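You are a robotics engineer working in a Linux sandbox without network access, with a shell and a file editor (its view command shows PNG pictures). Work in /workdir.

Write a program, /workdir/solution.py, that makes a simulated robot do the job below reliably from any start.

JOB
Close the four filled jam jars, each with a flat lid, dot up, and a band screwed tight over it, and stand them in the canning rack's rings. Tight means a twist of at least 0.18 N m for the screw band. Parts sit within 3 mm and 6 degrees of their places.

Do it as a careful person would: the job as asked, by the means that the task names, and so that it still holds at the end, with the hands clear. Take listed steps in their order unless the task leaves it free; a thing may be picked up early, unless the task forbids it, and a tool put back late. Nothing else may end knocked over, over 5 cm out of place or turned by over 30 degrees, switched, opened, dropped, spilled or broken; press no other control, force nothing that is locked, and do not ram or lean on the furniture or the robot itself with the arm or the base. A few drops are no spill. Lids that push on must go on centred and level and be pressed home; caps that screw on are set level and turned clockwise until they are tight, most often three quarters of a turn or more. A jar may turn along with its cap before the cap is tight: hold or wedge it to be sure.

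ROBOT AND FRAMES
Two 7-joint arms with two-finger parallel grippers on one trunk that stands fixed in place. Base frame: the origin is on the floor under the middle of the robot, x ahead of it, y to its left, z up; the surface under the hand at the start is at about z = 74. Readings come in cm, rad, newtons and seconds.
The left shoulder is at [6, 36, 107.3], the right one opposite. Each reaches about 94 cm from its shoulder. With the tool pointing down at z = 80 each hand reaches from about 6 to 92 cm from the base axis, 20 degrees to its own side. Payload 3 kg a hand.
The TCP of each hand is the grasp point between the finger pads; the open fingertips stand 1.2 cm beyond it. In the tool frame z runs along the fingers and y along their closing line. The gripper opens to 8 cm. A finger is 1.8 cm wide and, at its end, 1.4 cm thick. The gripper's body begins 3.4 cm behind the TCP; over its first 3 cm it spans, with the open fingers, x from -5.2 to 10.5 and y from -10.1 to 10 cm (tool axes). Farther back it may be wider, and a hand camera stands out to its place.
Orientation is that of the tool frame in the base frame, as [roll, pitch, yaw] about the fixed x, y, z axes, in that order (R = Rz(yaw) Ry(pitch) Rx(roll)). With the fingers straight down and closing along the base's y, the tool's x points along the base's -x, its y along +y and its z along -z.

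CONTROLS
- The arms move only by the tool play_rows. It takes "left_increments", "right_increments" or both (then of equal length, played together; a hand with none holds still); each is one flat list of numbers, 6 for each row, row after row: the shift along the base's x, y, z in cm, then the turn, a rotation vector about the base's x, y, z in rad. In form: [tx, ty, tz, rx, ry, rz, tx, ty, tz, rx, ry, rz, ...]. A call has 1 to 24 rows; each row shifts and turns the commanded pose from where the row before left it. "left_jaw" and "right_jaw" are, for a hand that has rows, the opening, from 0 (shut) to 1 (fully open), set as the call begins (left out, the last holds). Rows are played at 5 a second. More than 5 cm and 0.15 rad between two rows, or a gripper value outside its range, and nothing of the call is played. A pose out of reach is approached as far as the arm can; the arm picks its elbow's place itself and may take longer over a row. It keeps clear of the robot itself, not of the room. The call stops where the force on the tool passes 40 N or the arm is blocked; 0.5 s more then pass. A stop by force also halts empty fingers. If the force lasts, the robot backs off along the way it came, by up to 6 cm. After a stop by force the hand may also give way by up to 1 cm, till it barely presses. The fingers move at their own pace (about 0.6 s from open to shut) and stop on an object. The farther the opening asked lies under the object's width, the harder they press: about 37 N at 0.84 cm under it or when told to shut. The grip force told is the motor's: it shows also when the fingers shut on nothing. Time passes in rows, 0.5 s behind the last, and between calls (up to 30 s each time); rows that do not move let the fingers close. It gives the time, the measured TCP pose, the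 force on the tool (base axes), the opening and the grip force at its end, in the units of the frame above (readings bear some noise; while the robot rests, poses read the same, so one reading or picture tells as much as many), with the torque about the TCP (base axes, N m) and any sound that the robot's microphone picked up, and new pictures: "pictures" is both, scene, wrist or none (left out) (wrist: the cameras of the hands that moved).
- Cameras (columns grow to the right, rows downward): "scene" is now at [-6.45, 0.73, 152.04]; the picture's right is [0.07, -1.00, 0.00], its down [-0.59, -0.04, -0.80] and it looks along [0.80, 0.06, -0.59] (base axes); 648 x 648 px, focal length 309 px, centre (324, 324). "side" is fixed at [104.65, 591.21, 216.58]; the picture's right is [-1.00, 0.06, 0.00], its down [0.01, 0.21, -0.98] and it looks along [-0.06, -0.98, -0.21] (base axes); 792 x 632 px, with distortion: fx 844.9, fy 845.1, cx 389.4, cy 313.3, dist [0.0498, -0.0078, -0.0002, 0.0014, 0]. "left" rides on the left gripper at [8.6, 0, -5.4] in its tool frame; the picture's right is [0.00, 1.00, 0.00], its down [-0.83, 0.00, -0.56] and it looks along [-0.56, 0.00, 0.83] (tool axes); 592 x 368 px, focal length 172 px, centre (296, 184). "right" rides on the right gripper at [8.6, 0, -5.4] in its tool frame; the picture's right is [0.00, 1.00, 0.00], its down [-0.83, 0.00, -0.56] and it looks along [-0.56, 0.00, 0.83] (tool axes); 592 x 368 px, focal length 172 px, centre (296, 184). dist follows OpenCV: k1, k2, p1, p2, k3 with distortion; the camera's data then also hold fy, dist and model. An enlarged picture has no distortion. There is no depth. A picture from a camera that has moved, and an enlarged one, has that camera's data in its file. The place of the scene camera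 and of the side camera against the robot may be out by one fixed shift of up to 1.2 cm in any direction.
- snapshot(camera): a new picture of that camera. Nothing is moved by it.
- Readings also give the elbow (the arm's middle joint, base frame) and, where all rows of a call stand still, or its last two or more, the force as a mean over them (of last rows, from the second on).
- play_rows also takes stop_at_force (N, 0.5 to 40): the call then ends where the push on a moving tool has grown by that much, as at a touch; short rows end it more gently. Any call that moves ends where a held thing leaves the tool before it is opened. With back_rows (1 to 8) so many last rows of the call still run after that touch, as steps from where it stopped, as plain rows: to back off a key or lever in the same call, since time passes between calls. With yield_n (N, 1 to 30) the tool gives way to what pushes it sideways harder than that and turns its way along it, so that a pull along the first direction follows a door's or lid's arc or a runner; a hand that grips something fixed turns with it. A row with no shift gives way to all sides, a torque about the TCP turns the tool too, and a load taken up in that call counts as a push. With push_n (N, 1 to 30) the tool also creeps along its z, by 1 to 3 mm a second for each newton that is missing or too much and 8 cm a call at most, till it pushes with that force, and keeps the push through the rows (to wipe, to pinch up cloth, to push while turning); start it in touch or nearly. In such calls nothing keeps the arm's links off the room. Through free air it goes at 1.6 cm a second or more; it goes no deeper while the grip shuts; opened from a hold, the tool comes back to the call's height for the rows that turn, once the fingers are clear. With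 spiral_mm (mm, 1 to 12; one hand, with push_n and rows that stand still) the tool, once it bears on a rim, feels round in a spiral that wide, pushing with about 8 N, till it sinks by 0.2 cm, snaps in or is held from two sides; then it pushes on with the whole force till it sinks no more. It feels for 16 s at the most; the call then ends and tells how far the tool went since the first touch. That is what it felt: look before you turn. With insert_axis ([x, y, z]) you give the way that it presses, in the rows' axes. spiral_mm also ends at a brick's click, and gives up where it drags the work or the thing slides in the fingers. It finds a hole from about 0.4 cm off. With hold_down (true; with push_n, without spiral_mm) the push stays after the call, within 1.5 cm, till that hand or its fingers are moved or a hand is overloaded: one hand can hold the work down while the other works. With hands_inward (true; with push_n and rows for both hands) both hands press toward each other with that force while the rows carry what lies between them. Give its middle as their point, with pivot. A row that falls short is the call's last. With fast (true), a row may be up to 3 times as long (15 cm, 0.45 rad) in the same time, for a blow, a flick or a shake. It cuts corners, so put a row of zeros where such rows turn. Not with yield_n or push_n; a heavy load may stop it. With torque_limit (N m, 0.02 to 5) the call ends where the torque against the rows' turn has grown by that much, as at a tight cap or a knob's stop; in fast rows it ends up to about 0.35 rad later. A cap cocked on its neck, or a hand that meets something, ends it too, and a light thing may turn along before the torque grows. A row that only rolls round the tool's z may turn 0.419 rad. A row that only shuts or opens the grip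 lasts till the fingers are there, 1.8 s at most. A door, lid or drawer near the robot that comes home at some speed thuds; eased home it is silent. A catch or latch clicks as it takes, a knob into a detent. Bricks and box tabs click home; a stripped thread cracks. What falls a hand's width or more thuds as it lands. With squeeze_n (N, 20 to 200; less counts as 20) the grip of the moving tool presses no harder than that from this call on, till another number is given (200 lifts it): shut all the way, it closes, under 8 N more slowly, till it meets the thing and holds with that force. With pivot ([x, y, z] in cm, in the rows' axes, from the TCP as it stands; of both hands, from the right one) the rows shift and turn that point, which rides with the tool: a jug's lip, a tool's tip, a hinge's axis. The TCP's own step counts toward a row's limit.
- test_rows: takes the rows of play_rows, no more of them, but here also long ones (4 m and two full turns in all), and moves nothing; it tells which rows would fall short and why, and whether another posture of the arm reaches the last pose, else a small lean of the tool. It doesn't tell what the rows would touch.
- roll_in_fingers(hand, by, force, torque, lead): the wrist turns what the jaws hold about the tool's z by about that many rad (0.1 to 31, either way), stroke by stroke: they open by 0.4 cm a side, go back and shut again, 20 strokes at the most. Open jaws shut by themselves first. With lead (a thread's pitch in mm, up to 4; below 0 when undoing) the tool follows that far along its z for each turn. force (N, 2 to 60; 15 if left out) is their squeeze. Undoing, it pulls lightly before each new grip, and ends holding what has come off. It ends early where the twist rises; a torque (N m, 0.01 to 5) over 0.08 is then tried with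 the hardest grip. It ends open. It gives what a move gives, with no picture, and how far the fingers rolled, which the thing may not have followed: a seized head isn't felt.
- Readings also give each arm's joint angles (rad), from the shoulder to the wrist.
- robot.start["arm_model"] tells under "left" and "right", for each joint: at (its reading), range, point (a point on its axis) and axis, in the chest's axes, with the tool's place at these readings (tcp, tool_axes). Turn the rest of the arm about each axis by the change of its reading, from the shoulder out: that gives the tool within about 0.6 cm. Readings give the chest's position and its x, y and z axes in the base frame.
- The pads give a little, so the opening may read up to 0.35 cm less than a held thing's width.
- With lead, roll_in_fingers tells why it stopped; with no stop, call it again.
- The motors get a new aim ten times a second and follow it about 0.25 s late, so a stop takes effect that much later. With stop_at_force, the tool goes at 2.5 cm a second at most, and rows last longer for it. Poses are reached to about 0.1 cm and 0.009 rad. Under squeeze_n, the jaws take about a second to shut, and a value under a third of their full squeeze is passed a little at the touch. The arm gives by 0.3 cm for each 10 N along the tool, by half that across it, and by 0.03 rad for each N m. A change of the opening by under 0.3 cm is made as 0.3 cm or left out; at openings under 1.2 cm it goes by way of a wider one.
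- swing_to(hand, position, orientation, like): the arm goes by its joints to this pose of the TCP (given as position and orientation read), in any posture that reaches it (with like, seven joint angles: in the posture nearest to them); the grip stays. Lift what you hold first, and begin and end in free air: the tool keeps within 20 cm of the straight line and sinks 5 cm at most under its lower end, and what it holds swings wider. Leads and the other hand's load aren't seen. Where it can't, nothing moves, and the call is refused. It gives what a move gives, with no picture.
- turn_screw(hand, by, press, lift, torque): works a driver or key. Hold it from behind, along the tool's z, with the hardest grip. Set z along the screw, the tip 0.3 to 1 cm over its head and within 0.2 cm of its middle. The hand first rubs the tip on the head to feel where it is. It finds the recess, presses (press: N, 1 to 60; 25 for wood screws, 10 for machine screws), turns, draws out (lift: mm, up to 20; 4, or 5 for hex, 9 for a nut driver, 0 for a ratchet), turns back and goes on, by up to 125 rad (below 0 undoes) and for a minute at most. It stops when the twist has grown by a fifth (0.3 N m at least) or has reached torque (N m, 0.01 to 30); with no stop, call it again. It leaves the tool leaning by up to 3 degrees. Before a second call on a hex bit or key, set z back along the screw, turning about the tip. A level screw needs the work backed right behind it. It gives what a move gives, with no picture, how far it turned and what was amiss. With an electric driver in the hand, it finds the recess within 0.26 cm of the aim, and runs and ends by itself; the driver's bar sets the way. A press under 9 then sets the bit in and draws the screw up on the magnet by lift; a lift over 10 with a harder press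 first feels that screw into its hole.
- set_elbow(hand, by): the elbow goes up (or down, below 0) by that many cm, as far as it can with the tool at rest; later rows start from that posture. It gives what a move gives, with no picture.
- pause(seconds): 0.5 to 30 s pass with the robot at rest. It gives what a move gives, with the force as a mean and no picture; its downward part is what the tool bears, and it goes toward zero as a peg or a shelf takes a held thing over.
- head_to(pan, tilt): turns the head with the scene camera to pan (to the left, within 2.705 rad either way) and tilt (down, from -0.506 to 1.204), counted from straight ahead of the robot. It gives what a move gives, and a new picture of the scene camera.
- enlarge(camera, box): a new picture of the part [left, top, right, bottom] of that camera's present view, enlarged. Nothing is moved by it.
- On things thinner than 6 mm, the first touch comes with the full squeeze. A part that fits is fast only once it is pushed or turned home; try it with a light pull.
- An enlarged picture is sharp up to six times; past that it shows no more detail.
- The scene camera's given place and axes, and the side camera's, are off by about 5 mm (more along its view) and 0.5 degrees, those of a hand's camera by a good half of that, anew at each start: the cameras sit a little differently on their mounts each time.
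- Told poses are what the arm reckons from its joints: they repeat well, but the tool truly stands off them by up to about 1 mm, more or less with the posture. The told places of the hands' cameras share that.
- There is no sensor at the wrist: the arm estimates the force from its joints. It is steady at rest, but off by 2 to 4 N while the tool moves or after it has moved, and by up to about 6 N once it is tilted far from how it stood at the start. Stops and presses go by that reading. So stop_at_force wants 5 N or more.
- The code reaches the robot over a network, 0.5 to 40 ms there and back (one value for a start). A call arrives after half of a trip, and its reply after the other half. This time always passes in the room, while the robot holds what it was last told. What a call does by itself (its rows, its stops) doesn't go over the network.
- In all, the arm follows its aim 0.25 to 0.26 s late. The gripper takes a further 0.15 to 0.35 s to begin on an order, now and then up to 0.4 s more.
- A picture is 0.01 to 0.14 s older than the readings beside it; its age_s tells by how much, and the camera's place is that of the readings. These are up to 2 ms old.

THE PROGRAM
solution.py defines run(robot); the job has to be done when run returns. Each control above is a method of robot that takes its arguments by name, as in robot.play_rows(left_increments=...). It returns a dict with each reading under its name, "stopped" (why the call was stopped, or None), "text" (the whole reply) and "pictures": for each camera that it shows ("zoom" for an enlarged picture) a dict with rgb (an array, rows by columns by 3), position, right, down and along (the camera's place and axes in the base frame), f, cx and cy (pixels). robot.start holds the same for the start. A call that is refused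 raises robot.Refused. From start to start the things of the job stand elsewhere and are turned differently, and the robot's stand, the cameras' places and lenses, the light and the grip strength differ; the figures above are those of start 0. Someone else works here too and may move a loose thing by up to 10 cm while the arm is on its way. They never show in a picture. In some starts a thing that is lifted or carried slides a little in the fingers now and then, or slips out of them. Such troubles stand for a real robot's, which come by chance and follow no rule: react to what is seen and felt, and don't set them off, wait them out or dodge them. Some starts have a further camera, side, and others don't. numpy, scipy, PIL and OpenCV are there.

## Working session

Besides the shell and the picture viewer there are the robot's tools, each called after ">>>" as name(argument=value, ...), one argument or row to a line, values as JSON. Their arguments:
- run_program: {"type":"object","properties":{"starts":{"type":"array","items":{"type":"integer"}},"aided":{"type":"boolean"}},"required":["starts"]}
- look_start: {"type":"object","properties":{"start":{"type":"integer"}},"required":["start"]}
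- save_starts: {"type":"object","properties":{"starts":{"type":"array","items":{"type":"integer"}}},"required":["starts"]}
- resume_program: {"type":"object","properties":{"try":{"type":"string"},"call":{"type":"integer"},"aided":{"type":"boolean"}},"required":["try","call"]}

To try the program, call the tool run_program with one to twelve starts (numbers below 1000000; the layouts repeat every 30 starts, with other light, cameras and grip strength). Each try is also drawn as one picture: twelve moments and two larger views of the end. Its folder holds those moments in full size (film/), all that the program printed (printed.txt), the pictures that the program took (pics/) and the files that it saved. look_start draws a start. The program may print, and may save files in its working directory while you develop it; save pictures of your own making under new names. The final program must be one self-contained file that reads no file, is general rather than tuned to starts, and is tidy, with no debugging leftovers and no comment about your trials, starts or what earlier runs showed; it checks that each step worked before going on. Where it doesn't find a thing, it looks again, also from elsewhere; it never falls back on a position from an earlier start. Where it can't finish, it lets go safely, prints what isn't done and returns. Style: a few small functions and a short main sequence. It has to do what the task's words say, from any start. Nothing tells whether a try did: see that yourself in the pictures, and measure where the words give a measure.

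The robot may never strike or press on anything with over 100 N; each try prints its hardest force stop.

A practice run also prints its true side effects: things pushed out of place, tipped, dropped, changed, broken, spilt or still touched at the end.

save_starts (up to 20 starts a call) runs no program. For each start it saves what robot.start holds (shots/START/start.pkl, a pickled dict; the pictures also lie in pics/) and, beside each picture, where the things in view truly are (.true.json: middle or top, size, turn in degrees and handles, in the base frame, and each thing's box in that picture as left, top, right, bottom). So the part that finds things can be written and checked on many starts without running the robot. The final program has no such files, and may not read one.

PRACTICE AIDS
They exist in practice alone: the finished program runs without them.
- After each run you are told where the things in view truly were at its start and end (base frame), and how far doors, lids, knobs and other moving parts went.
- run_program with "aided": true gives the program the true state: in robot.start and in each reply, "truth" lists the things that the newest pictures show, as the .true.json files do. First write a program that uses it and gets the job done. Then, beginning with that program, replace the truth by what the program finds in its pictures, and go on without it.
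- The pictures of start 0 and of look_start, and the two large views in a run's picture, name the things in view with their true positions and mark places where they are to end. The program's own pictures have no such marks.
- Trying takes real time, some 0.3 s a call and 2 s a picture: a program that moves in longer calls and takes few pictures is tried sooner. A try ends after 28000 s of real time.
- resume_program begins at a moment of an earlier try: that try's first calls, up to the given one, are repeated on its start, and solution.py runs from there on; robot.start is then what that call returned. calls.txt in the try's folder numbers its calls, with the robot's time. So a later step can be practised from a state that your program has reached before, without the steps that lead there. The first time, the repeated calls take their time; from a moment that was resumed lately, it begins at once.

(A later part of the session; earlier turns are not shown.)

```bash
cd /workdir && cat mk.sh && wc -l src/*.py exp/dev.py && cat src/a_head.py
```

```text
#!/bin/sh
cd /workdir; cat src/a_head.py src/b_vision.py src/c_arm.py src/d_bench.py src/e_job.py > solution.py
[ "$1" = final ] || cat exp/dev.py >> solution.py
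python3 -c "exec(open('solution.py').read())" && wc -l solution.py
  145 src/a_head.py
  277 src/b_vision.py
  186 src/c_arm.py
  117 src/d_bench.py
  186 src/e_job.py
   59 exp/dev.py
  970 total
"""Closes four jam jars and stands them in the canning rack.

Each jar is stood on a free spot of the board, gets its lid and its band, is
screwed tight while it is pressed down, and is then carried to a ring. All
places come from the hand cameras. Lengths are in cm, angles in rad.
"""
from dataclasses import dataclass, replace
from functools import partial

import cv2
import numpy as np
from scipy.optimize import least_squares
from scipy.spatial.transform import Rotation

UP = np.array([0.0, 0.0, 1.0])
DOWN = np.diag([-1.0, 1.0, -1.0])
TABLE = 74.0
BOARD = TABLE + 0.8
PLATE = BOARD + 0.7

# Half sections as (radius, height), counted from the middle of the top face.
SECTION = {
    "jar": [(2.32, 0.0), (2.32, -1.3), (2.7, -2.0), (2.7, -6.5), (2.33, -6.8)],
    "lid": [(2.35, 0.0), (2.35, -0.45)],
    "band": [(2.52, 0.0), (2.67, -0.16), (2.69, -1.42)],
    "ring": [(3.0, 2.25), (3.25, 2.25)],
}
JAM = [(2.1, -0.68), (2.1, -1.3), (2.46, -2.1), (2.46, -5.7), (2.3, -6.33)]
LID_RISE = 0.23
BORE = [(1.955, 0.0), (1.955, -0.15), (2.53, -1.42)]
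RINGS = np.array([(x, y, 0.0) for x in (-4.41, 4.41) for y in (-4.41, 4.41)])
HOLES = np.vstack([RINGS, [(0, 0, 0)]] + [[(d, 0, 0), (0, d, 0)] for d in (-7.82, -3.61, 3.61, 7.82)])
HANDLES = np.array([(x, y, 3.9) for x in (-10.7, 10.7) for y in np.linspace(-1.8, 1.8, 7)])

# The part of the table that is mapped, seen from above.
CELL = 0.25
GRID = np.stack(np.meshgrid(np.arange(48, 102, CELL), np.arange(-62, 62, CELL), 0, indexing="ij"), -1)[:, :, 0]

# How far a thing may be from where it is thought to be: three shifts, then three turns.
ANY_WAY = (0.4, 0.4, 0.3, 0.12, 0.12, 0.08)
IN_HAND = (0.3, 0.3, 0.3, 0.06, 0.06, 0.06)
IN_PLANE = (0.3, 0.3, 0.0, 0.0, 0.0, 0.0)

MARGINS = (0.25, 0.75, 1.5)
HOVER = 7.5 * UP
RANDOM = np.random.default_rng(0)


@dataclass(frozen=True)
class Part:
    """How a kind of part is looked at and held."""
    size: float             # half the width of a close picture
    sure: float             # the least match that counts as seen
    width: float = 0.0      # between the pads
    depth: float = 0.0      # of the pads' touch under its top
    back: tuple = (0, 0)    # of the TCP behind that touch, upright and on top of that when leaning
    give: float = 0.0       # how much higher it may be gripped
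    skew: float = 0.0       # how far the closing line may be from level
    squeeze: float = 0.0
    leans: tuple = ()


PARTS = {
    "jar": Part(5.5, 0.25, 5.35, 2.5, (0.3, 0.7), 0.4, 0.1, 35,
                (0, 0.15, 0.3, 0.45, 0.6, 0.8, 1.05, -0.25, -0.45, -0.6)),
    "lid": Part(3.2, 0.6, 4.62, 0.22, (0.82, 0), 0.0, 0.3, 20, (0, 0.15, 0.3, 0.45, 0.6)),
    "band": Part(3.8, 0.45, 5.3, 0.55, (0.6, 0), 0.5, 0.32, 25, (0, 0.15, 0.3, 0.45, 0.6)),
    "ring": Part(3.0, 0.5),
}
FOOT_LEANS = (1.9, 2.1, 2.3, 2.5)   # for a lying jar that is taken by its foot


class Trouble(Exception):
    """A step did not work out; the table has to be looked at anew."""


# ------------------------------------------------------------------ geometry

def unit(vectors):
    return vectors / np.maximum(np.linalg.norm(vectors, axis=-1, keepdims=True), 1e-9)


def turn(vector):
    return Rotation.from_rotvec(vector).as_matrix()


def tipping(start, end):
    """The shortest turn, as a rotation vector, that takes one direction to another."""
    hinge = np.cross(start, end)
    return unit(hinge) * np.arctan2(np.linalg.norm(hinge, axis=-1), end @ start)[..., None]


def spokes(count):
    angle = np.arange(count) * 2 * np.pi / count
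    return np.stack([np.cos(angle), np.sin(angle), 0 * angle], 1)


def apart(one, other):
    """The distance between places as seen from above."""
    return np.linalg.norm((one - other)[..., :2], axis=-1)


@dataclass(eq=False)
class Thing:
    """A part, given by the middle of its top face and its own axes."""
    kind: str
    top: np.ndarray
    frame: np.ndarray
    match: float = 0.0
    lidded: bool = False

    @property
    def axis(self):
        return self.frame[:, 2]

    @property
    def tilt(self):
        return np.arccos(np.clip(self.axis[2], -1, 1))

    @property
    def middle(self):
        return self.top - 3.4 * self.axis * (self.kind == "jar")

    def at(self, points):
        return self.top + np.asarray(points) @ self.frame.T


    def surface(self, count=80):
        """Points all over the thing; of the rack, those of its handles."""
        if self.kind == "rack":
            return self.at(np.vstack([HANDLES, HANDLES * [0.94, 1.2, 1]]))
        section = np.array([(0, 0)] + SECTION[self.kind])
        line = np.linspace(section[:-1], section[1:], count // 4).reshape(-1, 1, 2)
        return self.at((line[..., :1] * spokes(count) + line[..., 1:] * UP).reshape(-1, 3))


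def level(kind, top, axis=UP, **more):
    return Thing(kind, np.array(top, float), turn(tipping(UP, axis)), **more)


def cells(points):
    """The rows and columns of the map under some places."""
    index = np.round((points[..., :2] - GRID[0, 0, :2]) / CELL).astype(int)
    return tuple(np.moveaxis(np.clip(index, 0, np.subtract(GRID.shape[:2], 1)), -1, 0))
```

```bash
cd /workdir && cat src/b_vision.py
```

```text
# -------------------------------------------------------------------- seeing

class View:
    """A hand camera's picture as three tints that are nought on the board.

    The tints are light, red and purple. The table has no purple either, glass
    and jam have much of it, and gold has less than none.
    """

    def __init__(self, shot, arm):
        self.arm = arm
        self.origin = np.array(shot["position"])
        self.axes = np.array([shot["right"], shot["down"], shot["along"]]).T
        self.focus = shot["f"]
        self.centre = np.array([shot["cx"], shot["cy"]]) - 0.5
        self.logs = np.log(cv2.GaussianBlur(np.float32(shot["rgb"]), (0, 0), 0.8) + 4)

    def balance(self):
        """The colour of the board, which is the greenest large patch in view."""
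        red = self.logs[..., 0] - self.logs[..., 1]
        return np.median(self.logs[red < np.percentile(red, 8) + 0.1], axis=0)

    def pixels(self, points, mount=None):
        mount = self.arm.mount if mount is None else mount
        ray = (points - self.origin) @ self.axes - mount[..., :3]
        ray = ray - np.cross(mount[..., 3:], ray)
        return ray[..., :2] / np.maximum(ray[..., 2:], 0.1) * self.focus + self.centre

    def shows(self, point):
        pixel = self.pixels(point)
        return (pixel > 5).all() and (pixel < np.subtract(self.logs.shape[1::-1], 5)).all()

    def tints(self, points, mount=None):
        """The tints at a grid of places; not a number where it is out of view."""
        where = np.float32(self.pixels(points, mount))
        logs = cv2.remap(self.logs, where, None, cv2.INTER_LINEAR, borderValue=[np.nan] * 3)
        return (logs - self.arm.green) @ [[0, 1, 0.77], [1, -1, -1.77], [0, 0, 1]]


def edge(section, eye, tint, count=32, hole=False, centre=(0, 0, 0)):
    """Points, outward normals and tint steps of the line where a round shape is seen to end."""
    section = np.array(section)
    if not hole:
        section = np.vstack([section, section * [-1, 1]])
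    radial = spokes(count)
    eye = eye - centre
    eyes = np.stack([radial @ eye, np.full(count, eye[2])], 1)
    rays = unit(section - eyes[:, None])
    ahead = unit([0, section[:, 1].mean()] - eyes)[:, None]
    aside = ahead[..., 0] * rays[..., 1] - ahead[..., 1] * rays[..., 0]
    pick = aside.argmin(1) if hole else aside.argmax(1)
    ray = rays[np.arange(count), pick]
    points = centre + radial * section[pick, :1] + UP * section[pick, 1:]
    return points, UP * ray[:, :1] - radial * ray[:, 1:], np.tile(tint, (count, 1))


def flanks(section, eye, tint, count=12):
    """The same for the two straight sides of a tall round shape."""
    radii, heights = np.array(section)[::-1].T
    height = np.tile(np.linspace(heights[0], heights[-1], count), 2)[:, None]
    radius = np.interp(height, heights, radii)
    spread = np.arccos(min(1, radii.max() / np.hypot(*eye[:2])))
    angle = np.arctan2(eye[1], eye[0]) + np.repeat([-spread, spread], count)
    radial = np.stack([np.cos(angle), np.sin(angle), 0 * angle], 1)
    return radial * radius + UP * height, radial, np.tile(tint, (2 * count, 1)) * np.sin(spread)


def edges_of(thing, eye):
    """All edges by which a part is known, in its own frame."""
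    ink, jam, glass, gold, dark = np.array([(-1, 1, 0), (0, 4, 0), (0, 0, 7), (0, 0, -4), (-1.2, 0, 0)])
    marks = [edge([(radius, LID_RISE * thing.lidded)], eye, step)
             for radius, step in ((0.648, ink), (1.353, -ink), (1.514, ink))]
    if thing.kind == "lid":
        return marks
    if thing.kind == "band":
        return [edge(SECTION["band"], eye, gold, 64), edge(BORE, eye, -gold, 64, hole=True)]
    if thing.kind == "jar":
        facing = np.clip(3 * unit(eye)[2] - 0.6, 0, 1)
        outlines = [line(shape, eye, glass) for line in (edge, flanks) for shape in (SECTION["jar"], JAM)]
        return outlines + (marks if thing.lidded else [edge(JAM[:1], eye, jam * facing)])
    centres, count = (HOLES, 12) if thing.kind == "rack" else (np.zeros((1, 3)), 32)
    return [edge([(0.755, 0), (0.755, -0.15)], eye, dark, count, True, centre) for centre in centres]


def matcher(thing, views, gap):
    """A function that tells how well the pictures show the thing's edges, from -1 to 1.

    It takes rows of changes: a shift and a turn of the thing, then optionally
    a shift and a turn of the camera on its mount.
    """
    probes = []
    for view in views:
        eye = (view.origin - thing.top) @ thing.frame
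        points, normals, steps = map(np.vstack, zip(*edges_of(thing, eye)))
        width = max(gap, np.linalg.norm(eye) / view.focus)
        pairs = np.vstack([points - width * normals, points + width * normals])
        probes.append((view, pairs @ thing.frame.T, steps))

    def match(changes):
        turns = turn(changes[:, 3:6]).transpose(0, 2, 1)
        total, count = 0, 0
        for view, pairs, steps in probes:
            mount = view.arm.mount + changes[:, None, 6:] if changes.shape[1] > 6 else None
            places = thing.top + changes[:, None, :3] + pairs @ turns
            inside, outside = np.split(view.tints(places, mount), 2, axis=1)
            contrast = np.tanh(((inside - outside) * steps).sum(2))
            total, count = total + np.nansum(contrast, 1), count + len(steps)
        return total / count
    return match


def climb(score, spread, rounds, tries=120):
    """Cross-entropy search for the change with the best score; also tells how sure it is."""
    best, scatter = np.zeros(len(spread)), np.diag(np.square(spread))
    for number in range(rounds):
        guesses = RANDOM.multivariate_normal(best, scatter, tries * (1 if number else 4))
        good = guesses[np.argsort(-score(guesses))[:tries // 6]]
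        scatter = 0.4 * scatter + 0.6 * (good - best).T @ (good - best) / len(good)
        best = good.mean(0)
    return best


def shifted(thing, change):
    return replace(thing, top=thing.top + change[:3], frame=turn(change[3:6]) @ thing.frame)


def fit(thing, views, spread, stages=(0.3, 0.1, 0.03), rounds=14):
    """The thing moved to where the pictures show it best; spread is how far it may be off."""
    for gap in stages:
        match = matcher(thing, views, gap)
        change = climb(match, np.multiply(spread, gap / stages[0]), rounds)
        thing = shifted(thing, change)
    return replace(thing, match=matcher(thing, views, 0.12)(np.zeros((1, 6)))[0])


def calibrate(arm, rack, views):
    """Finds how the camera sits on the hand from views of the rack; gives the misfit in pixels."""
    for spread in 0.5, 0.2:
        fits = [fit(rack, [view], np.multiply(spread, [1, 1, 1, 0.02, 0.02, 0.05]), rounds=20) for view in views]
        seen = [view.pixels(found.at(HOLES)) for view, found in zip(views, fits)]

        def misfit(guess):
            holes = shifted(rack, np.r_[guess[6:8], 0, 0, 0, guess[8]]).at(HOLES)
            misses = [view.pixels(holes, guess[:6]) - pixels for view, pixels in zip(views, seen)]
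            return np.r_[np.ravel(misses), guess[:3] / 0.3, guess[3:6] / 0.005]
        solution = least_squares(misfit, np.zeros(9), loss="soft_l1")
        arm.mount = solution.x[:6]
        rack = shifted(rack, np.r_[solution.x[6:8], 0, 0, 0, solution.x[8]])
    return np.abs(solution.fun).mean()


# -------------------------------------------------------------------- survey

def from_above(views, height):
    """The three tints on a level plane over the table, each as a stack of one map for each view."""
    return np.moveaxis([view.tints(GRID + height * UP) for view in views], -1, 0)


def share(holds, tint):
    """For each place, the share of the views that show it in which something holds."""
    return np.float32(holds.sum(0) / np.maximum(np.isfinite(tint).sum(0), 1))


def blur(image, width):
    return cv2.GaussianBlur(np.float32(image), (0, 0), width / CELL)


def disc(radius):
    return cv2.getStructuringElement(cv2.MORPH_ELLIPSE, (2 * round(radius / CELL) + 1,) * 2)


def peaks(image, least, height):
    """The places where a map has its highest tops."""
    tops = (image >= cv2.dilate(image, disc(2.0))) & (image > least)
    return GRID[tops][np.argsort(-image[tops])[:12]] + height * UP


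def best_apart(things, least, room):
    """The things that match well, leaving out each that is in the room of a better one."""
    kept = []
    for thing in sorted(things, key=lambda thing: -thing.match):
        if thing.match > least and all(np.linalg.norm(thing.middle - other.middle) > room for other in kept):
            kept.append(thing)
    return kept


def fit_seen(thing, views, spread, stages=(0.4, 0.2)):
    views = [view for view in views if view.shows(thing.middle)]
    return fit(thing, views, spread, stages, rounds=10) if len(views) > 1 else thing


def find_rack(views):
    """The rack by the pattern of its holes, with its x axis toward a handle."""
    light = from_above(views, PLATE)[0]
    dark = share(light < -0.7, light)
    dark = blur(dark, 0.4) - blur(dark, 1.2)
    guesses = []
    for yaw in np.arange(0, np.pi / 2, 0.06):
        pattern = np.zeros((81, 81), np.float32)
        pattern[tuple(np.round(HOLES @ turn(yaw * UP).T / CELL + 40).astype(int).T[:2])] = 1
        fitness = cv2.filter2D(dark, -1, pattern)
        top = GRID.reshape(-1, 3)[fitness.argmax()] + PLATE * UP
        guesses.append(Thing("rack", top, turn(yaw * UP), fitness.max()))
    rack = fit_seen(max(guesses, key=lambda guess: guess.match), views, [0.3, 0.3, 0, 0, 0, 0.03])

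    def wire(rack):
        lines = rack.at(np.array([HANDLES, HANDLES * [1.07, 1, 1]]))
        purple = np.array([view.tints(lines)[..., 2] for view in views])
        return np.nansum(purple[:, 0] - purple[:, 1])
    return max(rack, replace(rack, frame=rack.frame @ turn(np.pi / 2 * UP)), key=wire)


def find_ground(views):
    """A map of how high the board, the plates on it and the clutter behind it stand."""
    _, red, purple = from_above(views, BOARD)
    green = blur(share((red < 0.14) & (purple < 0.14), red) > 0, 0.25) > 0.6
    _, labels, sizes, _ = cv2.connectedComponentsWithStats(np.uint8(green))
    bare = labels == 1 + sizes[1:, cv2.CC_STAT_AREA].argmax()
    corners = cv2.boxPoints(cv2.minAreaRect(cv2.findNonZero(np.uint8(bare))))
    board = cv2.fillConvexPoly(np.zeros(bare.shape, np.uint8), np.int32(corners.round()), 1) > 0
    plates = cv2.morphologyEx(np.uint8(board & ~bare), cv2.MORPH_OPEN, np.ones((25, 25), np.uint8))
    light, red, purple = from_above(views, TABLE)
    paper, plush = (red < 0.45) & (light > -0.3), (red > 0.75) & (light + red > 0.2)
    clutter = share((purple > 0.12) & (paper | plush), red) > 0.7
    clutter[:int(corners[:, 1].max()) - 24] = False
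    clutter = cv2.morphologyEx(np.uint8(clutter & ~board), cv2.MORPH_OPEN, disc(1.0))
    behind = np.maximum.accumulate(cv2.dilate(clutter, disc(0.5)), axis=0)
    rise = np.minimum(1.8 * CELL * np.cumsum(behind, axis=0), 27)
    return np.float32(np.where(board, BOARD + 0.6 * plates, TABLE + rise))


def find_lids(views, region):
    lids = []
    for height in BOARD + np.array([0.2, 2.0, 7.4]):
        purple = from_above(views, height)[2]
        dots = share(purple > 0.45, purple)
        for top in peaks((blur(dots, 0.35) - blur(dots, 1.0)) * region, 0.15, height):
            lids.append(fit_seen(level("lid", top), views, [0.2, 0.2, 0.3, 0.03, 0.03, 0], (0.3, 0.15)))
    return best_apart(lids, 0.2, 2.0)


def find_bands(views, region):
    bands = []
    for height in BOARD + np.array([1.2, 7.6]):
        purple = from_above(views, height)[2]
        gold = share(purple < -0.18, purple)
        for top in peaks((blur(gold, 1.8) - blur(gold, 0.8) / 2) * region, 0.15, height):
            bands.append(fit_seen(level("band", top), views, [0.5, 0.5, 0.3, 0, 0, 0]))
    return best_apart(bands, 0.22, 2.0)


def find_jars(views, region):
    """Jars that stand, lean or lie."""
    height = BOARD + 2.8
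    light, red, purple = from_above(views, height)
    jam = share((purple > 0.3) & (light + red < 0.35), red)
    jars = []
    for middle in peaks(blur(jam * region, 1.5), 0.25, height):
        guesses = [level("jar", middle + 4 * UP)]
        guesses += [level("jar", middle + 3.4 * axis - 0.5 * UP, axis) for axis in spokes(8)]
        spread = [0.8, 0.8, 0.3, 0.2, 0.2, 0.2]
        guesses = [fit_seen(guess, views, spread, (0.5,)) for guess in guesses]
        for guess in sorted(guesses, key=lambda guess: -guess.match)[:3]:
            jars.append(fit_seen(guess, views, np.multiply(spread, 0.5), (0.3, 0.15)))
    resting = [jar for jar in jars if TABLE - 0.8 < jar.surface(16)[:, 2].min() < PLATE + 2.5]
    return best_apart(resting, 0.18, 4.5)


def find_parts(views, ground):
    """The jars, with or without a lid, the loose lids and the bands."""
    board = np.uint8(ground == np.float32(BOARD))
    region = (cv2.dilate(board, disc(13.0)) > 0) & (ground < PLATE) & (GRID[..., 0] > 51)
    lids = find_lids(views, region)
    jars = [level("jar", lid.top - LID_RISE * UP, match=1.0, lidded=True) for lid in lids if lid.top[2] > BOARD + 6]
    jars = best_apart(jars + find_jars(views, region), 0, 4.5)[:4]
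    return jars + [lid for lid in lids if lid.top[2] < BOARD + 6] + find_bands(views, region)
```

```bash
cd /workdir && cat src/c_arm.py src/d_bench.py
```

```text
# -------------------------------------------------------------------- moving

def block(xs, ys, zs):
    """Points about 1 cm apart on the faces of a box."""
    lines = [np.linspace(low, high, int(high - low) + 2) for low, high in (xs, ys, zs)]
    grid = np.stack(np.meshgrid(*lines), -1).reshape(-1, 3)
    return grid[((grid == grid.min(0)) | (grid == grid.max(0))).any(1)]


# The hand in its tool frame: palm (two steps), box on its back, camera and wrist.
HAND = np.vstack([block((-2.4, 2.4), (-10.1, 10.1), (-4.3, -3.4)),
                  block((-3.2, 3.2), (-10.1, 10.1), (-6.3, -5.4)),
                  block((-5.2, -3.2), (-2.2, 2.2), (-8.5, -4.5)),
                  block((6.5, 11.0), (-2.2, 2.2), (-9.0, -4.5))]
                 + [4.5 * spokes(16) - depth * UP for depth in (10, 15, 21)])
FINGER = block((-0.9, 0.9), (0.0, 1.4), (-0.7, 1.2))
CAMERA = np.array([8.6, 0.0, -5.4])
CAMERA_AXES = np.array([[0, -0.827, -0.5624], [1, 0, 0], [0, -0.5624, 0.827]])


def hand_points(opening):
    finger = FINGER + [0, opening / 2, 0]
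    return np.vstack([HAND, finger, finger * [1, -1, 1]])


def tool(yaw, lean=0.0):
    """The fingers-down frame, with the camera's side raised by lean, then turned by yaw."""
    return turn(np.multiply.outer(yaw, UP)) @ DOWN @ turn([0, lean, 0])


class Arm:
    """One arm with its gripper and its camera."""

    def __init__(self, robot, side):
        self.robot, self.side = robot, side
        self.sign = 1 if side == "left" else -1
        self.shoulder = np.array([6.0, 36.0 * self.sign, 107.3])
        self.posture = robot.start[side + "_joint angles"]
        self.mount = np.zeros(6)
        self.green = None
        self.load = None
        self.read(robot.start)

    def read(self, reply):
        self.place = np.array(reply[self.side + "_position"])
        self.frame = Rotation.from_euler("xyz", reply[self.side + "_orientation"]).as_matrix()
        self.pose = self.place, self.frame
        self.width = reply[self.side + "_width"]
        return reply.get("stopped")

    def bearing(self, place):
        offset = place - self.shoulder
        return np.arctan2(offset[..., 1], offset[..., 0])

    def angles(self, place, frame):
        """A frame as its tipping from straight down, and its roll from the middle of the wrist's range."""
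        swing = tipping(-UP, frame[..., 2])
        upright = turn(-swing) @ frame @ DOWN
        middle = self.bearing(place) - 0.785 * self.sign
        roll = np.arctan2(upright[..., 1, 0], upright[..., 0, 0]) - middle
        return swing, (roll + np.pi) % (2 * np.pi) - np.pi, middle

    def wrist(self, place, frame):
        """Where the wrist joint is: behind the tool and off its axis toward the shoulder."""
        along = frame[..., 2]
        inward = np.cross(along, np.cross(self.shoulder - place, along))
        return place - 20.7 * along + 8.8 * unit(inward)

    def spare(self, place, frame):
        """The reach that is left at a pose; below nought where it cannot be taken."""
        stretch = np.linalg.norm(self.wrist(place, frame) - self.shoulder, axis=-1)
        return np.where(abs(self.angles(place, frame)[1]) < 2.6, 71.6 - stretch, -1)

    def path(self, start, end, shift=4.0, twist=0.14):
        """Poses on the way from one to another, about so far from each other."""
        ends = []
        for pose in start, end:
            swing, roll, middle = self.angles(*pose)
            ends.append(np.r_[pose[0], swing, roll + middle])
        span = ends[1] - ends[0]
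        count = max(np.linalg.norm(span[:3]) / shift, (np.linalg.norm(span[3:6]) + abs(span[6])) / twist)
        steps = np.linspace(*ends, int(count) + 2)
        return steps[:, :3], turn(steps[:, 3:6]) @ tool(steps[:, 6])

    def rows(self, *way):
        places, frames = self.path(*way)
        turns = Rotation.from_matrix(frames[1:] @ frames[:-1].transpose(0, 2, 1)).as_rotvec()
        return np.hstack([np.diff(places, axis=0), turns])

    def reaches(self, *poses):
        """Asks the robot whether the arm gets through these poses."""
        rows = np.vstack([self.rows(*leg, 20, 0.7) for leg in zip((self.pose,) + poses, poses)])
        try:
            reply = self.robot.test_rows(**{self.side + "_increments": rows.ravel().tolist()})
        except self.robot.Refused:
            return False
        return "fall short" not in reply["text"]

    def play(self, rows, opening=None, **options):
        """Plays rows and tells why they were stopped, if they were."""
        if opening is not None:
            options[self.side + "_jaw"] = min(1.0, opening / 8)
        for first in range(0, len(rows), 24):
            options[self.side + "_increments"] = np.ravel(rows[first:first + 24]).tolist()
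            stopped = self.read(self.robot.play_rows(**options))
            if stopped:
                return stopped

    def move(self, place, frame=None, within=0.4, **options):
        """Goes through free air to a pose, correcting until it is so near."""
        frame = self.frame if frame is None else frame
        for _ in range(3):
            stopped = self.play(np.vstack([self.rows(self.pose, (place, frame)), np.zeros(6)]), **options)
            if stopped:
                raise Trouble(f"the {self.side} arm was stopped: {stopped}")
            miss = np.linalg.norm(place - self.place) + 2 * np.linalg.norm(frame - self.frame)
            if miss < within:
                return
        if miss > 0.6:
            raise Trouble(f"the {self.side} arm fell short")

    def feel(self, drop):
        """Sinks until the hand meets something; tells whether it did."""
        rows = self.rows(self.pose, (self.place - drop * UP, self.frame), 0.1)
        return bool(self.play(rows, stop_at_force=7))

    def jaws(self, opening, **options):
        self.play(np.zeros((5, 6)), opening, **options)

    def view(self, box):
        box = np.clip(box, 0, [592, 368, 592, 368]).astype(int).tolist()
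        return View(self.robot.enlarge(camera=self.side, box=box)["pictures"]["zoom"], self)

    def look(self, point, radius):
        """An enlarged picture of what lies round a point."""
        ray = ((point - self.place) @ self.frame - CAMERA) @ CAMERA_AXES
        centre, half = 172 * ray[:2] / ray[2] + [296, 184], 172 * radius / ray[2]
        return self.view(np.r_[centre - half, centre + half])

    def locate(self, thing, spread, others=()):
        """Looks closely at a thing where it is thought to be; gives it as it is seen, and the view."""
        view = self.look(thing.middle, PARTS[thing.kind].size)
        seen = fit(thing, [view, *others], spread)
        if fit(seen, [view], spread, ()).match < PARTS[thing.kind].sure:
            raise Trouble(f"a {thing.kind} is not where it was")
        return seen, view

    def held(self):
        """The thing in the fingers, where it is now."""
        return replace(self.load, top=self.place + self.frame @ self.load.top, frame=self.frame @ self.load.frame)

    def hold(self, thing):
        self.load = replace(thing, top=(thing.top - self.place) @ self.frame, frame=self.frame.T @ thing.frame)

    def scan(self, offset):
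        """Three views of its side of the table."""
        views = []
        for eye, frame in ((50, 24, 112), DOWN), ((75, 38, 115), tool(np.pi, 0.35)), ((75, 12, 115), tool(np.pi, 0.35)):
            self.move(np.multiply(eye, [1, self.sign, 1]) + offset - frame @ CAMERA, frame)
            views.append(self.view([96, 0, 496, 248]))
        if self.green is None:
            self.green = views[-1].balance()
        self.park()
        return views

    def circle(self, point):
        """Four views of a point from different sides."""
        views, bearing = [], self.bearing(point)
        for aside, lean, roll, distance in (0, 0.5, 2.9, 20), (0, 0.5, 1.3, 20), (0, 0.5, -0.3, 20), (0.5, 0.3, 1.5, 16):
            outward = bearing + aside * self.sign
            frame = turn([lean * np.sin(outward), -lean * np.cos(outward), 0]) @ tool(bearing - roll * self.sign)
            self.move(point - distance * frame[:, 2], frame)
            views.append(self.look(point, 9.5))
        self.park()
        return views

    def park(self):
        """Rises, draws back to its own side and takes its first posture again."""
        home = np.array([46.0, 38.0 * self.sign, 104.0])
        if np.linalg.norm(self.place - home) > 1:
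            self.move(np.r_[self.place[:2], max(self.place[2], 94)])
            self.move(home, DOWN)
            self.read(self.robot.swing_to(hand=self.side, position=home.tolist(),
                                          orientation=[np.pi, 0, np.pi], like=self.posture))


# ------------------------------------------------------------------ planning

@dataclass
class Plan:
    """Which arm takes a thing in which pose, and in which pose it leaves it at its goal."""
    score: float
    arm: Arm
    thing: Thing
    take: tuple
    goal: Thing
    give: tuple


def gaps(points, heights):
    """For each set of points, how far it stays over a map of heights."""
    return (points[..., 2] - heights[cells(points)]).min(-1)


def best_grip(arm, thing, lean, maps):
    """The best pose round a thing with the tool leaning so far from its axis, and its score."""
    part = PARTS[thing.kind]
    yaws = np.arctan2(thing.axis[1], thing.axis[0]) + np.arange(36) * np.pi / 18
    frames = turn(tipping(UP, thing.axis)) @ tool(yaws, lean)
    depth = part.depth if np.cos(lean) > 0 else 6.8 - part.depth
    places = thing.top - depth * thing.axis - np.dot(part.back, [1, abs(np.sin(lean))]) * frames[..., 2]
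    points = places[:, None] + hand_points(part.width + 1.4) @ frames.transpose(0, 2, 1)
    room = np.array([gaps(points, heights) for heights in maps])
    lift = np.clip(0.2 - room[0], 0, part.give)
    room = (room + lift > 0.1).sum(0)
    spare, skew = arm.spare(places, frames), abs(frames[:, 2, 1])
    score = (room - 15 * (room < 2) + np.minimum(spare, 2) - 2 * lift - 4 * skew - 4 * (1 + frames[:, 2, 2])
             - 0.1 * abs(arm.angles(places, frames)[1]) - 0.15 * (lean != 0) - 0.5 * (lean < 0))
    score[(room == 0) | (spare < 0.3) | (skew > part.skew)] = -np.inf
    best = score.argmax()
    return score[best], (places[best] + lift[best] * UP, frames[best])


class Bench:
    """The two arms and what is known of the table."""

    def __init__(self, robot):
        self.arms = [Arm(robot, side) for side in ("left", "right")]
        self.calibrated = False
        self.rack, self.ground, self.things = None, None, []

    def survey(self):
        """Finds everything anew, each time from slightly different places."""
        for arm in self.arms:
            arm.park()
        offset = RANDOM.uniform(-2.5, 2.5, 3)
        views = [view for arm in self.arms for view in arm.scan(offset)]
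        if not self.calibrated:
            rack = find_rack(views)
            if rack.match < 0.2 or max(calibrate(arm, rack, arm.circle(rack.top)) for arm in self.arms) > 1.5:
                raise Trouble("the rack was not seen well")
            self.calibrated = True
        self.rack, self.ground = find_rack(views), find_ground(views)
        self.things = find_parts(views, self.ground) + [level("ring", top) for top in self.rack.at(RINGS)]

    def all(self, kind):
        return [thing for thing in self.things if thing.kind == kind]

    def on(self, place, kind):
        """The thing of a kind that is at a place, if any."""
        return next((thing for thing in self.all(kind) if apart(thing.top, place) < 1.2), None)

    def note(self, old, new):
        self.things = [thing for thing in self.things if thing is not old] + [new]
        return new

    def maps(self, margins, *without):
        """Maps of heights with everything widened by a margin, leaving out what is at some things."""
        heights = self.ground.copy()
        for thing in self.things + [self.rack]:
            if all(apart(thing.top, other.top) > 1.2 for other in without):
                points = thing.surface()
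                np.maximum.at(heights, cells(points), points[:, 2] + 0.3 + 0.4 * thing.lidded)
        return [cv2.dilate(heights, disc(margin)) for margin in margins]

    def spots(self, jar):
        """A map of how good each place of the board is for closing a jar, and one of the room there."""
        heights, tall = self.maps((0, 5.2), jar)
        room = CELL * cv2.distanceTransform(np.uint8(heights == np.float32(BOARD)), cv2.DIST_L2, 5)
        reach = np.sort([apart(GRID, arm.shoulder) for arm in self.arms], axis=0)
        worth = room / (room + 3) * 6 - np.maximum(reach[0] - 73, 0) / 4 - np.maximum(reach[1] - 78, 0) / 5
        return np.float32(worth * (room > 3.1) * (tall < 80) * (reach[0] < 76) * (reach[1] < 85)), room

    def plan(self, thing, goals):
        """The best way to take a thing to one of some goals, or None."""
        if not goals:
            return None
        plans, maps = [], self.maps(MARGINS, thing)
        goal_maps = [self.maps(MARGINS, thing, goal) for goal in goals]
        for arm in self.arms:
            for lean in PARTS[thing.kind].leans if goals[0].tilt < 1 else FOOT_LEANS:
                score, take = best_grip(arm, thing, lean, maps)
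                for goal, there in zip(goals, goal_maps) if score > -np.inf else ():
                    more, give = best_grip(arm, goal, lean, there)
                    plans.append(Plan(score + more + goal.match, arm, thing, take, goal, give))
        for plan in sorted(plans, key=lambda plan: -plan.score)[:10]:
            over = [(place + HOVER, frame) for place, frame in (plan.take, plan.give)]
            if plan.score > -np.inf and plan.arm.reaches(over[0], plan.take, over[1], plan.give):
                return plan

    def travel(self, arm, place, frame):
        """Goes to a pose, or as far over it as it takes to pass over all that is on the way."""
        for other in self.arms:
            if other is not arm:
                other.park()
        points = np.vstack([hand_points(arm.width)] + ([arm.load.surface(16)] if arm.load else []))
        places, frames = arm.path((np.r_[arm.place[:2], place[2]], arm.frame), (place, frame), 1.0)
        swept = places[:, None] + points @ frames.transpose(0, 2, 1)
        height = place[2] + max(0, 0.7 - gaps(swept, self.maps([1.5])[0]).min())
        if arm.place[2] < height - 0.3:
            arm.move(np.r_[arm.place[:2], height])
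        arm.move(np.r_[place[:2], height], frame)
```

```bash
cd /workdir && cat src/e_job.py exp/dev.py
```

```text
# ----------------------------------------------------------------- the steps

def settled(thing):
    """A thing that is seen to be nearly upright, or nearly lying, taken as quite so."""
    if abs(thing.axis[2]) < 0.2:
        return replace(thing, frame=turn(tipping(UP, unit(thing.axis * [1, 1, 0]))))
    return replace(thing, frame=np.eye(3)) if thing.tilt < 0.1 else thing


def pick(bench, plan):
    """Looks at a thing from two places and grips it; gives the plan as it then stands."""
    views = []
    for aside in 5, 0:
        arm, (place, frame) = plan.arm, plan.take
        bench.travel(arm, place + HOVER + aside * unit((arm.shoulder - place) * [1, 1, 0]), frame)
        thing, view = arm.locate(plan.thing, ANY_WAY, views)
        views.append(view)
        plan = bench.plan(bench.note(plan.thing, settled(thing)), [plan.goal])
        if plan is None:
            raise Trouble(f"there is no room to grip a {thing.kind}")
    arm, (place, frame), part = plan.arm, plan.take, PARTS[plan.thing.kind]
    bench.travel(arm, place + HOVER, frame)
    arm.move(place + HOVER / 2, frame, opening=part.width + 1.4, stop_at_force=15)
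    arm.move(place, frame, 0.1, stop_at_force=15)
    arm.jaws(0, squeeze_n=part.squeeze)
    if abs(arm.width - part.width) > 0.3:
        raise Trouble(f"the fingers missed a {plan.thing.kind}")
    arm.hold(plan.thing)
    arm.origin = arm.pose
    bench.things.remove(plan.thing)
    return plan


def put(bench, plan):
    """Lines the held thing up with the jar or ring at its goal and sets it down by touch."""
    arm, (place, frame), goal = plan.arm, plan.give, plan.goal
    bench.travel(arm, place + HOVER - 12 * max(0, frame[2, 0]) * unit(frame[:, 0] * [1, 1, 0]), frame)
    base = bench.on(goal.top, "jar") or bench.on(goal.top, "ring")
    if base:
        base = bench.note(base, arm.locate(base, IN_PLANE)[0])
        goal = replace(goal, top=np.r_[base.top[:2], goal.top[2]])
    arm.hold(arm.locate(arm.held(), IN_HAND)[0])
    frame = turn(tipping(arm.held().axis, goal.axis)) @ arm.frame
    place = goal.top - frame @ arm.load.top
    bench.travel(arm, place + HOVER, frame)
    arm.move(place + 3.0 * UP, frame, 0.08, stop_at_force=15)
    arm.move(place + 1.2 * UP, frame, 0.05, stop_at_force=15)
    if not arm.feel(1.9) or arm.place[2] > place[2] + 0.35:
        raise Trouble(f"a {goal.kind} did not come to rest at its height")
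    release(arm)
    return bench.note(None, goal)


def release(arm):
    arm.jaws(arm.width + 1.4)
    arm.load = None
    arm.move(arm.place + HOVER)


def carry(bench, things, goals_for):
    """Takes one of the things to one of its goals; gives it as it is left there, or None.

    What lies near the rack's far side goes first, before jars stand in its way
    there, unless the hand has little room at it.
    """
    things = sorted(things, key=lambda thing: apart(thing.top, bench.rack.top + [8, 0, 0]))
    plans = [plan for thing in things if (plan := bench.plan(thing, goals_for(thing)))]
    if plans:
        return put(bench, pick(bench, max(plans, key=lambda plan: min(plan.score, 0))))


def standing_places(bench, jar):
    worth = bench.spots(jar)[0]
    return [level("jar", top, match=worth[cells(top)], lidded=jar.lidded)
            for top in peaks(worth, 0.1, BOARD + 6.8)[:4]]


def lying_places(bench, jar):
    """Ways to lay a jar down so that it can then be taken by its neck."""
    room = np.minimum(bench.spots(jar)[1], 7) - apart(GRID, np.r_[68, jar.top[1:]]) / 8
    places = [level("jar", middle + 3.4 * axis, axis, lidded=jar.lidded)
              for middle in peaks(np.float32(room), 2.5, BOARD + 2.7)[:2] for axis in spokes(8)[2:7]]
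    onward = standing_places(bench, jar)[:2]
    return [replace(place, match=plan.score) for place in places if (plan := bench.plan(place, onward))]


def stand(bench, jars):
    """Gets one of the jars upright to where both hands can work on it."""
    for jar in jars:
        worth = bench.spots(jar)[0]
        if jar.tilt < 0.12 and worth[cells(jar.top)] > max(worth.max() - 0.6, 0):
            return bench.note(jar, level("jar", np.r_[jar.top[:2], BOARD + 6.8], lidded=jar.lidded))
    upright = partial(standing_places, bench)
    jar = carry(bench, jars, upright)
    if jar is None:
        lying = carry(bench, [jar for jar in jars if jar.tilt > 1], partial(lying_places, bench))
        jar = lying and carry(bench, [lying], upright)
    if jar is None:
        raise Trouble("no jar can be stood on a free spot")
    return jar


def cover(bench, jar, kind, rise):
    """Sets a lid or a band on the jar."""
    loose = [thing for thing in bench.all(kind) if not bench.on(thing.top, "jar")]
    part = carry(bench, loose, lambda _: [level(kind, jar.top + rise * UP)])
    if part is None:
        raise Trouble(f"there is no {kind} to be had")
    if kind == "lid":
        bench.things.remove(part)
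    jar = bench.on(jar.top, "jar")
    return bench.note(jar, replace(jar, lidded=True))


def screw(arm, angle, count, limit):
    """Presses the band down and turns it clockwise; tells whether the twist reached the limit."""
    rows = np.vstack([np.zeros((3, 6)), np.tile([0, 0, 0, 0, 0, -angle / count], (count, 1))])
    return "torque" in (arm.play(rows, push_n=28, torque_limit=limit) or "")


def tighten(bench, jar):
    """Screws the band down stroke by stroke; the push keeps the jar from turning along."""
    arm = min(bench.arms, key=lambda arm: apart(arm.shoulder, jar.top))
    frame = tool(arm.angles(jar.top, DOWN)[2] + 2.4)
    band, tight = bench.on(jar.top, "band"), False
    for _ in range(7):
        bench.travel(arm, jar.top + HOVER, frame)
        band = bench.note(band, arm.locate(band, [0.3, 0.3, 0.3, 0, 0, 0])[0])
        jar = bench.note(jar, arm.locate(jar, IN_PLANE)[0])
        if tight and band.top[2] < jar.top[2] + 0.6:
            return jar
        place = np.r_[jar.top[:2], band.top[2] - 0.4]
        arm.move(place + 2.5 * UP, frame, opening=6.8, stop_at_force=15)
        arm.move(place, frame, 0.05, stop_at_force=15)
        arm.jaws(0, squeeze_n=200)
        tight = screw(arm, 4.4, 21, 0.25) and screw(arm, 0.4, 8, 0.25)
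        release(arm)
    raise Trouble("a band did not get tight")


def stow(bench, jar):
    """Stands the closed jar in a free ring; the far rings are filled first."""
    rings = [ring.top for ring in bench.all("ring") if not bench.on(ring.top, "jar")]
    goals = [level("jar", top + 6.8 * UP, match=(top - bench.rack.top) @ [0.5, 0.1, 0] + 3, lidded=True) for top in rings]
    bench.things.remove(bench.on(jar.top, "band"))
    if not carry(bench, [jar], lambda _: goals):
        raise Trouble("no ring can be reached")


def finish_one(bench, jars):
    jar = stand(bench, [jar for jar in jars if jar.lidded] or jars)
    if not jar.lidded:
        jar = cover(bench, jar, "lid", LID_RISE)
    if not bench.on(jar.top, "band"):
        jar = cover(bench, jar, "band", 0.9)
    stow(bench, tighten(bench, jar))


def let_go(bench, arm):
    """Puts back what the hand still holds and rises clear."""
    if arm.load and arm.width > 4:
        place, frame = arm.origin
        bench.travel(arm, place + HOVER, frame)
        arm.move(place + 2 * UP, frame, 0.1, stop_at_force=15)
        arm.feel(2.5)
    release(arm)


def run(robot):
    bench = Bench(robot)
    for _ in range(14):
        try:
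            bench.survey()
            done = [jar for jar in bench.all("jar")
                    if jar.lidded and bench.on(jar.top, "band") and bench.on(jar.top, "ring")]
            if len(done) == 4:
                print("All four jars are closed and stand in the rack.")
                return
            finish_one(bench, [jar for jar in bench.all("jar") if jar not in done])
        except (Trouble, robot.Refused) as trouble:
            print("Looking again:", trouble)
            for arm in bench.arms:
                if arm.place[2] < 95:
                    let_go(bench, arm)
    print("Not done")


# ---- dev logging (not part of the final program)
import pickle as _pk, time as _tm, traceback as _tb
_F=None; _S=dict(truth=[],calls=0,time=0,locs=[])
def _log(*a):
    with np.printoptions(precision=2,suppress=True,linewidth=250): print(f"[{_S['calls']} t{_S['time']:.0f}]",*a,file=_F,flush=True)
def _d(t): return f"{t.kind}{'*'*t.lidded}{np.round(t.top,2).tolist()} t{np.degrees(t.tilt):.1f} m{t.match:.2f}"
class _Robot:
    def __init__(s,r): s.r=r; s.start=r.start; s.Refused=r.Refused
    def __getattr__(s,n):
        def f(**k):
            _S['calls']+=1
            r=getattr(s.r,n)(**k); _S['time']=r.get('time',_S['time']); _S['last']=r
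            if r.get('truth'): _S['truth']=r['truth']
            if n=='test_rows' and 'fall short' in r['text']: _log('  test_rows:',r['text'][:160].replace('\n',' '))
            if n in('play_rows','swing_to'):
                ex=[l for l in r['text'].split('\n') if not l.startswith(('time','left_','right_','chest','head pan','left joints','right joints'))]
                if ex and not (k.get('stop_at_force')==7 and len(ex)==1): _log('  ',n,{a:b for a,b in k.items() if 'incre' not in a and a!='like'},' / '.join(ex)[:300])
            return r
        return f
_NAME={'jar':'jam jar','lid':'jar lid','band':'band','ring':'rack'}; _HH={'jar':3.4,'lid':.13,'band':.7,'ring':-1.7}
def _true(t):
    c=t.top-_HH[t.kind]*t.axis; tr=[x for x in _S['truth'] if _NAME[t.kind] in x['name']]
    if not tr or t.kind=='ring': return ''
    x=min(tr,key=lambda x:np.linalg.norm(c-x['centre'])); return f" | err {np.round(c-x['centre'],2).tolist()} t{x['tilt']}"
def _wrap(owner,name,after=None,before=None):
    f=owner[name] if isinstance(owner,dict) else getattr(owner,name)
    def g(*a,**k):
        if before: before(*a,**k)
        r=f(*a,**k)
        if after: after(r,*a,**k)
        return r
    if isinstance(owner,dict): owner[name]=g
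    else: setattr(owner,name,g)
_G=globals()
def _fit(r,thing,views,spread,stages=None,**k):
    if stages==():
        _log('   seen',_d(r),'d',r.top-_S['guess'].top,_true(r)); v=views[0]
        _S['locs'].append(dict(call=_S['calls'],guess=vars(_S['guess']),seen=vars(r),mount=v.arm.mount,green=v.arm.green,spread=spread,pose=v.arm.pose,truth=[x for x in _S['truth'] if np.linalg.norm(r.top-x['centre'])<9],origin=v.origin))
        _pk.dump(_S['locs'],open('locs.pkl','wb'))
_wrap(_G,'fit',_fit)
_wrap(Arm,'locate',before=lambda s,t,*a:_S.update(guess=t))
def _survey(r,b):
    _log('SURVEY rack',b.rack.top,round(b.rack.match,2),'; '.join(_d(t) for t in b.things if t.kind!='ring'))
    _S['n']=_S.get('n',0)+1; _pk.dump(dict(call=_S['calls'],ground=b.ground,things=[vars(t) for t in b.things+[b.rack]],arms=[(a.mount,a.green) for a in b.arms]),open(f"survey{_S['n']}.pkl",'wb'))
_wrap(Bench,'survey',_survey)
_wrap(_G,'calibrate',lambda r,arm,*a:_log('cal',arm.side,arm.mount*[1,1,1,100,100,100],round(r,2)))
def _lean(p): return round(np.degrees(np.arccos(np.clip(-p.take[1][:,2]@p.thing.axis,-1,1)))*np.sign(p.take[1][:,0]@p.thing.axis+1e-6))
_wrap(_G,'pick',lambda p,b,_:_log('  held',p.arm.side,'w',p.arm.width,'lean',_lean(p),'at',p.arm.place,'miss',p.arm.place-p.take[0]),lambda b,p:_log('PICK',_d(p.thing),p.arm.side,'lean',_lean(p),'to',p.goal.top,'score',round(p.score,1)))
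_wrap(Arm,'feel',lambda r,s,d:_log('  felt',r,s.place,'sank',round(_S['z']-s.place[2],2),'F',_S['last'][s.side+'_contact_force']),lambda s,d:_S.update(z=s.place[2]))
_wrap(_G,'screw',lambda r,s,ang,*a:_log('  screw',r,'turned',round((_S['q']-s.angles(*s.pose)[1]),2),s.place,'w',s.width,'F',_S['last'][s.side+'_contact_force'],'Tz',_S['last'][s.side+'_ft_torque'][2]),lambda s,*a:_S.update(q=s.angles(*s.pose)[1]))
_wrap(_G,'let_go',before=lambda b,a:_log('LETGO',a.side,a.place,a.width,_tb.format_exc().split('\n')[-2]))
_run=run
def run(robot):
    global _F
    _F=open('log.txt','w'); t0=_tm.time()
    try: _run(_Robot(robot))
    finally: _log('END real',round(_tm.time()-t0),'cpu',round(_tm.process_time()))
```

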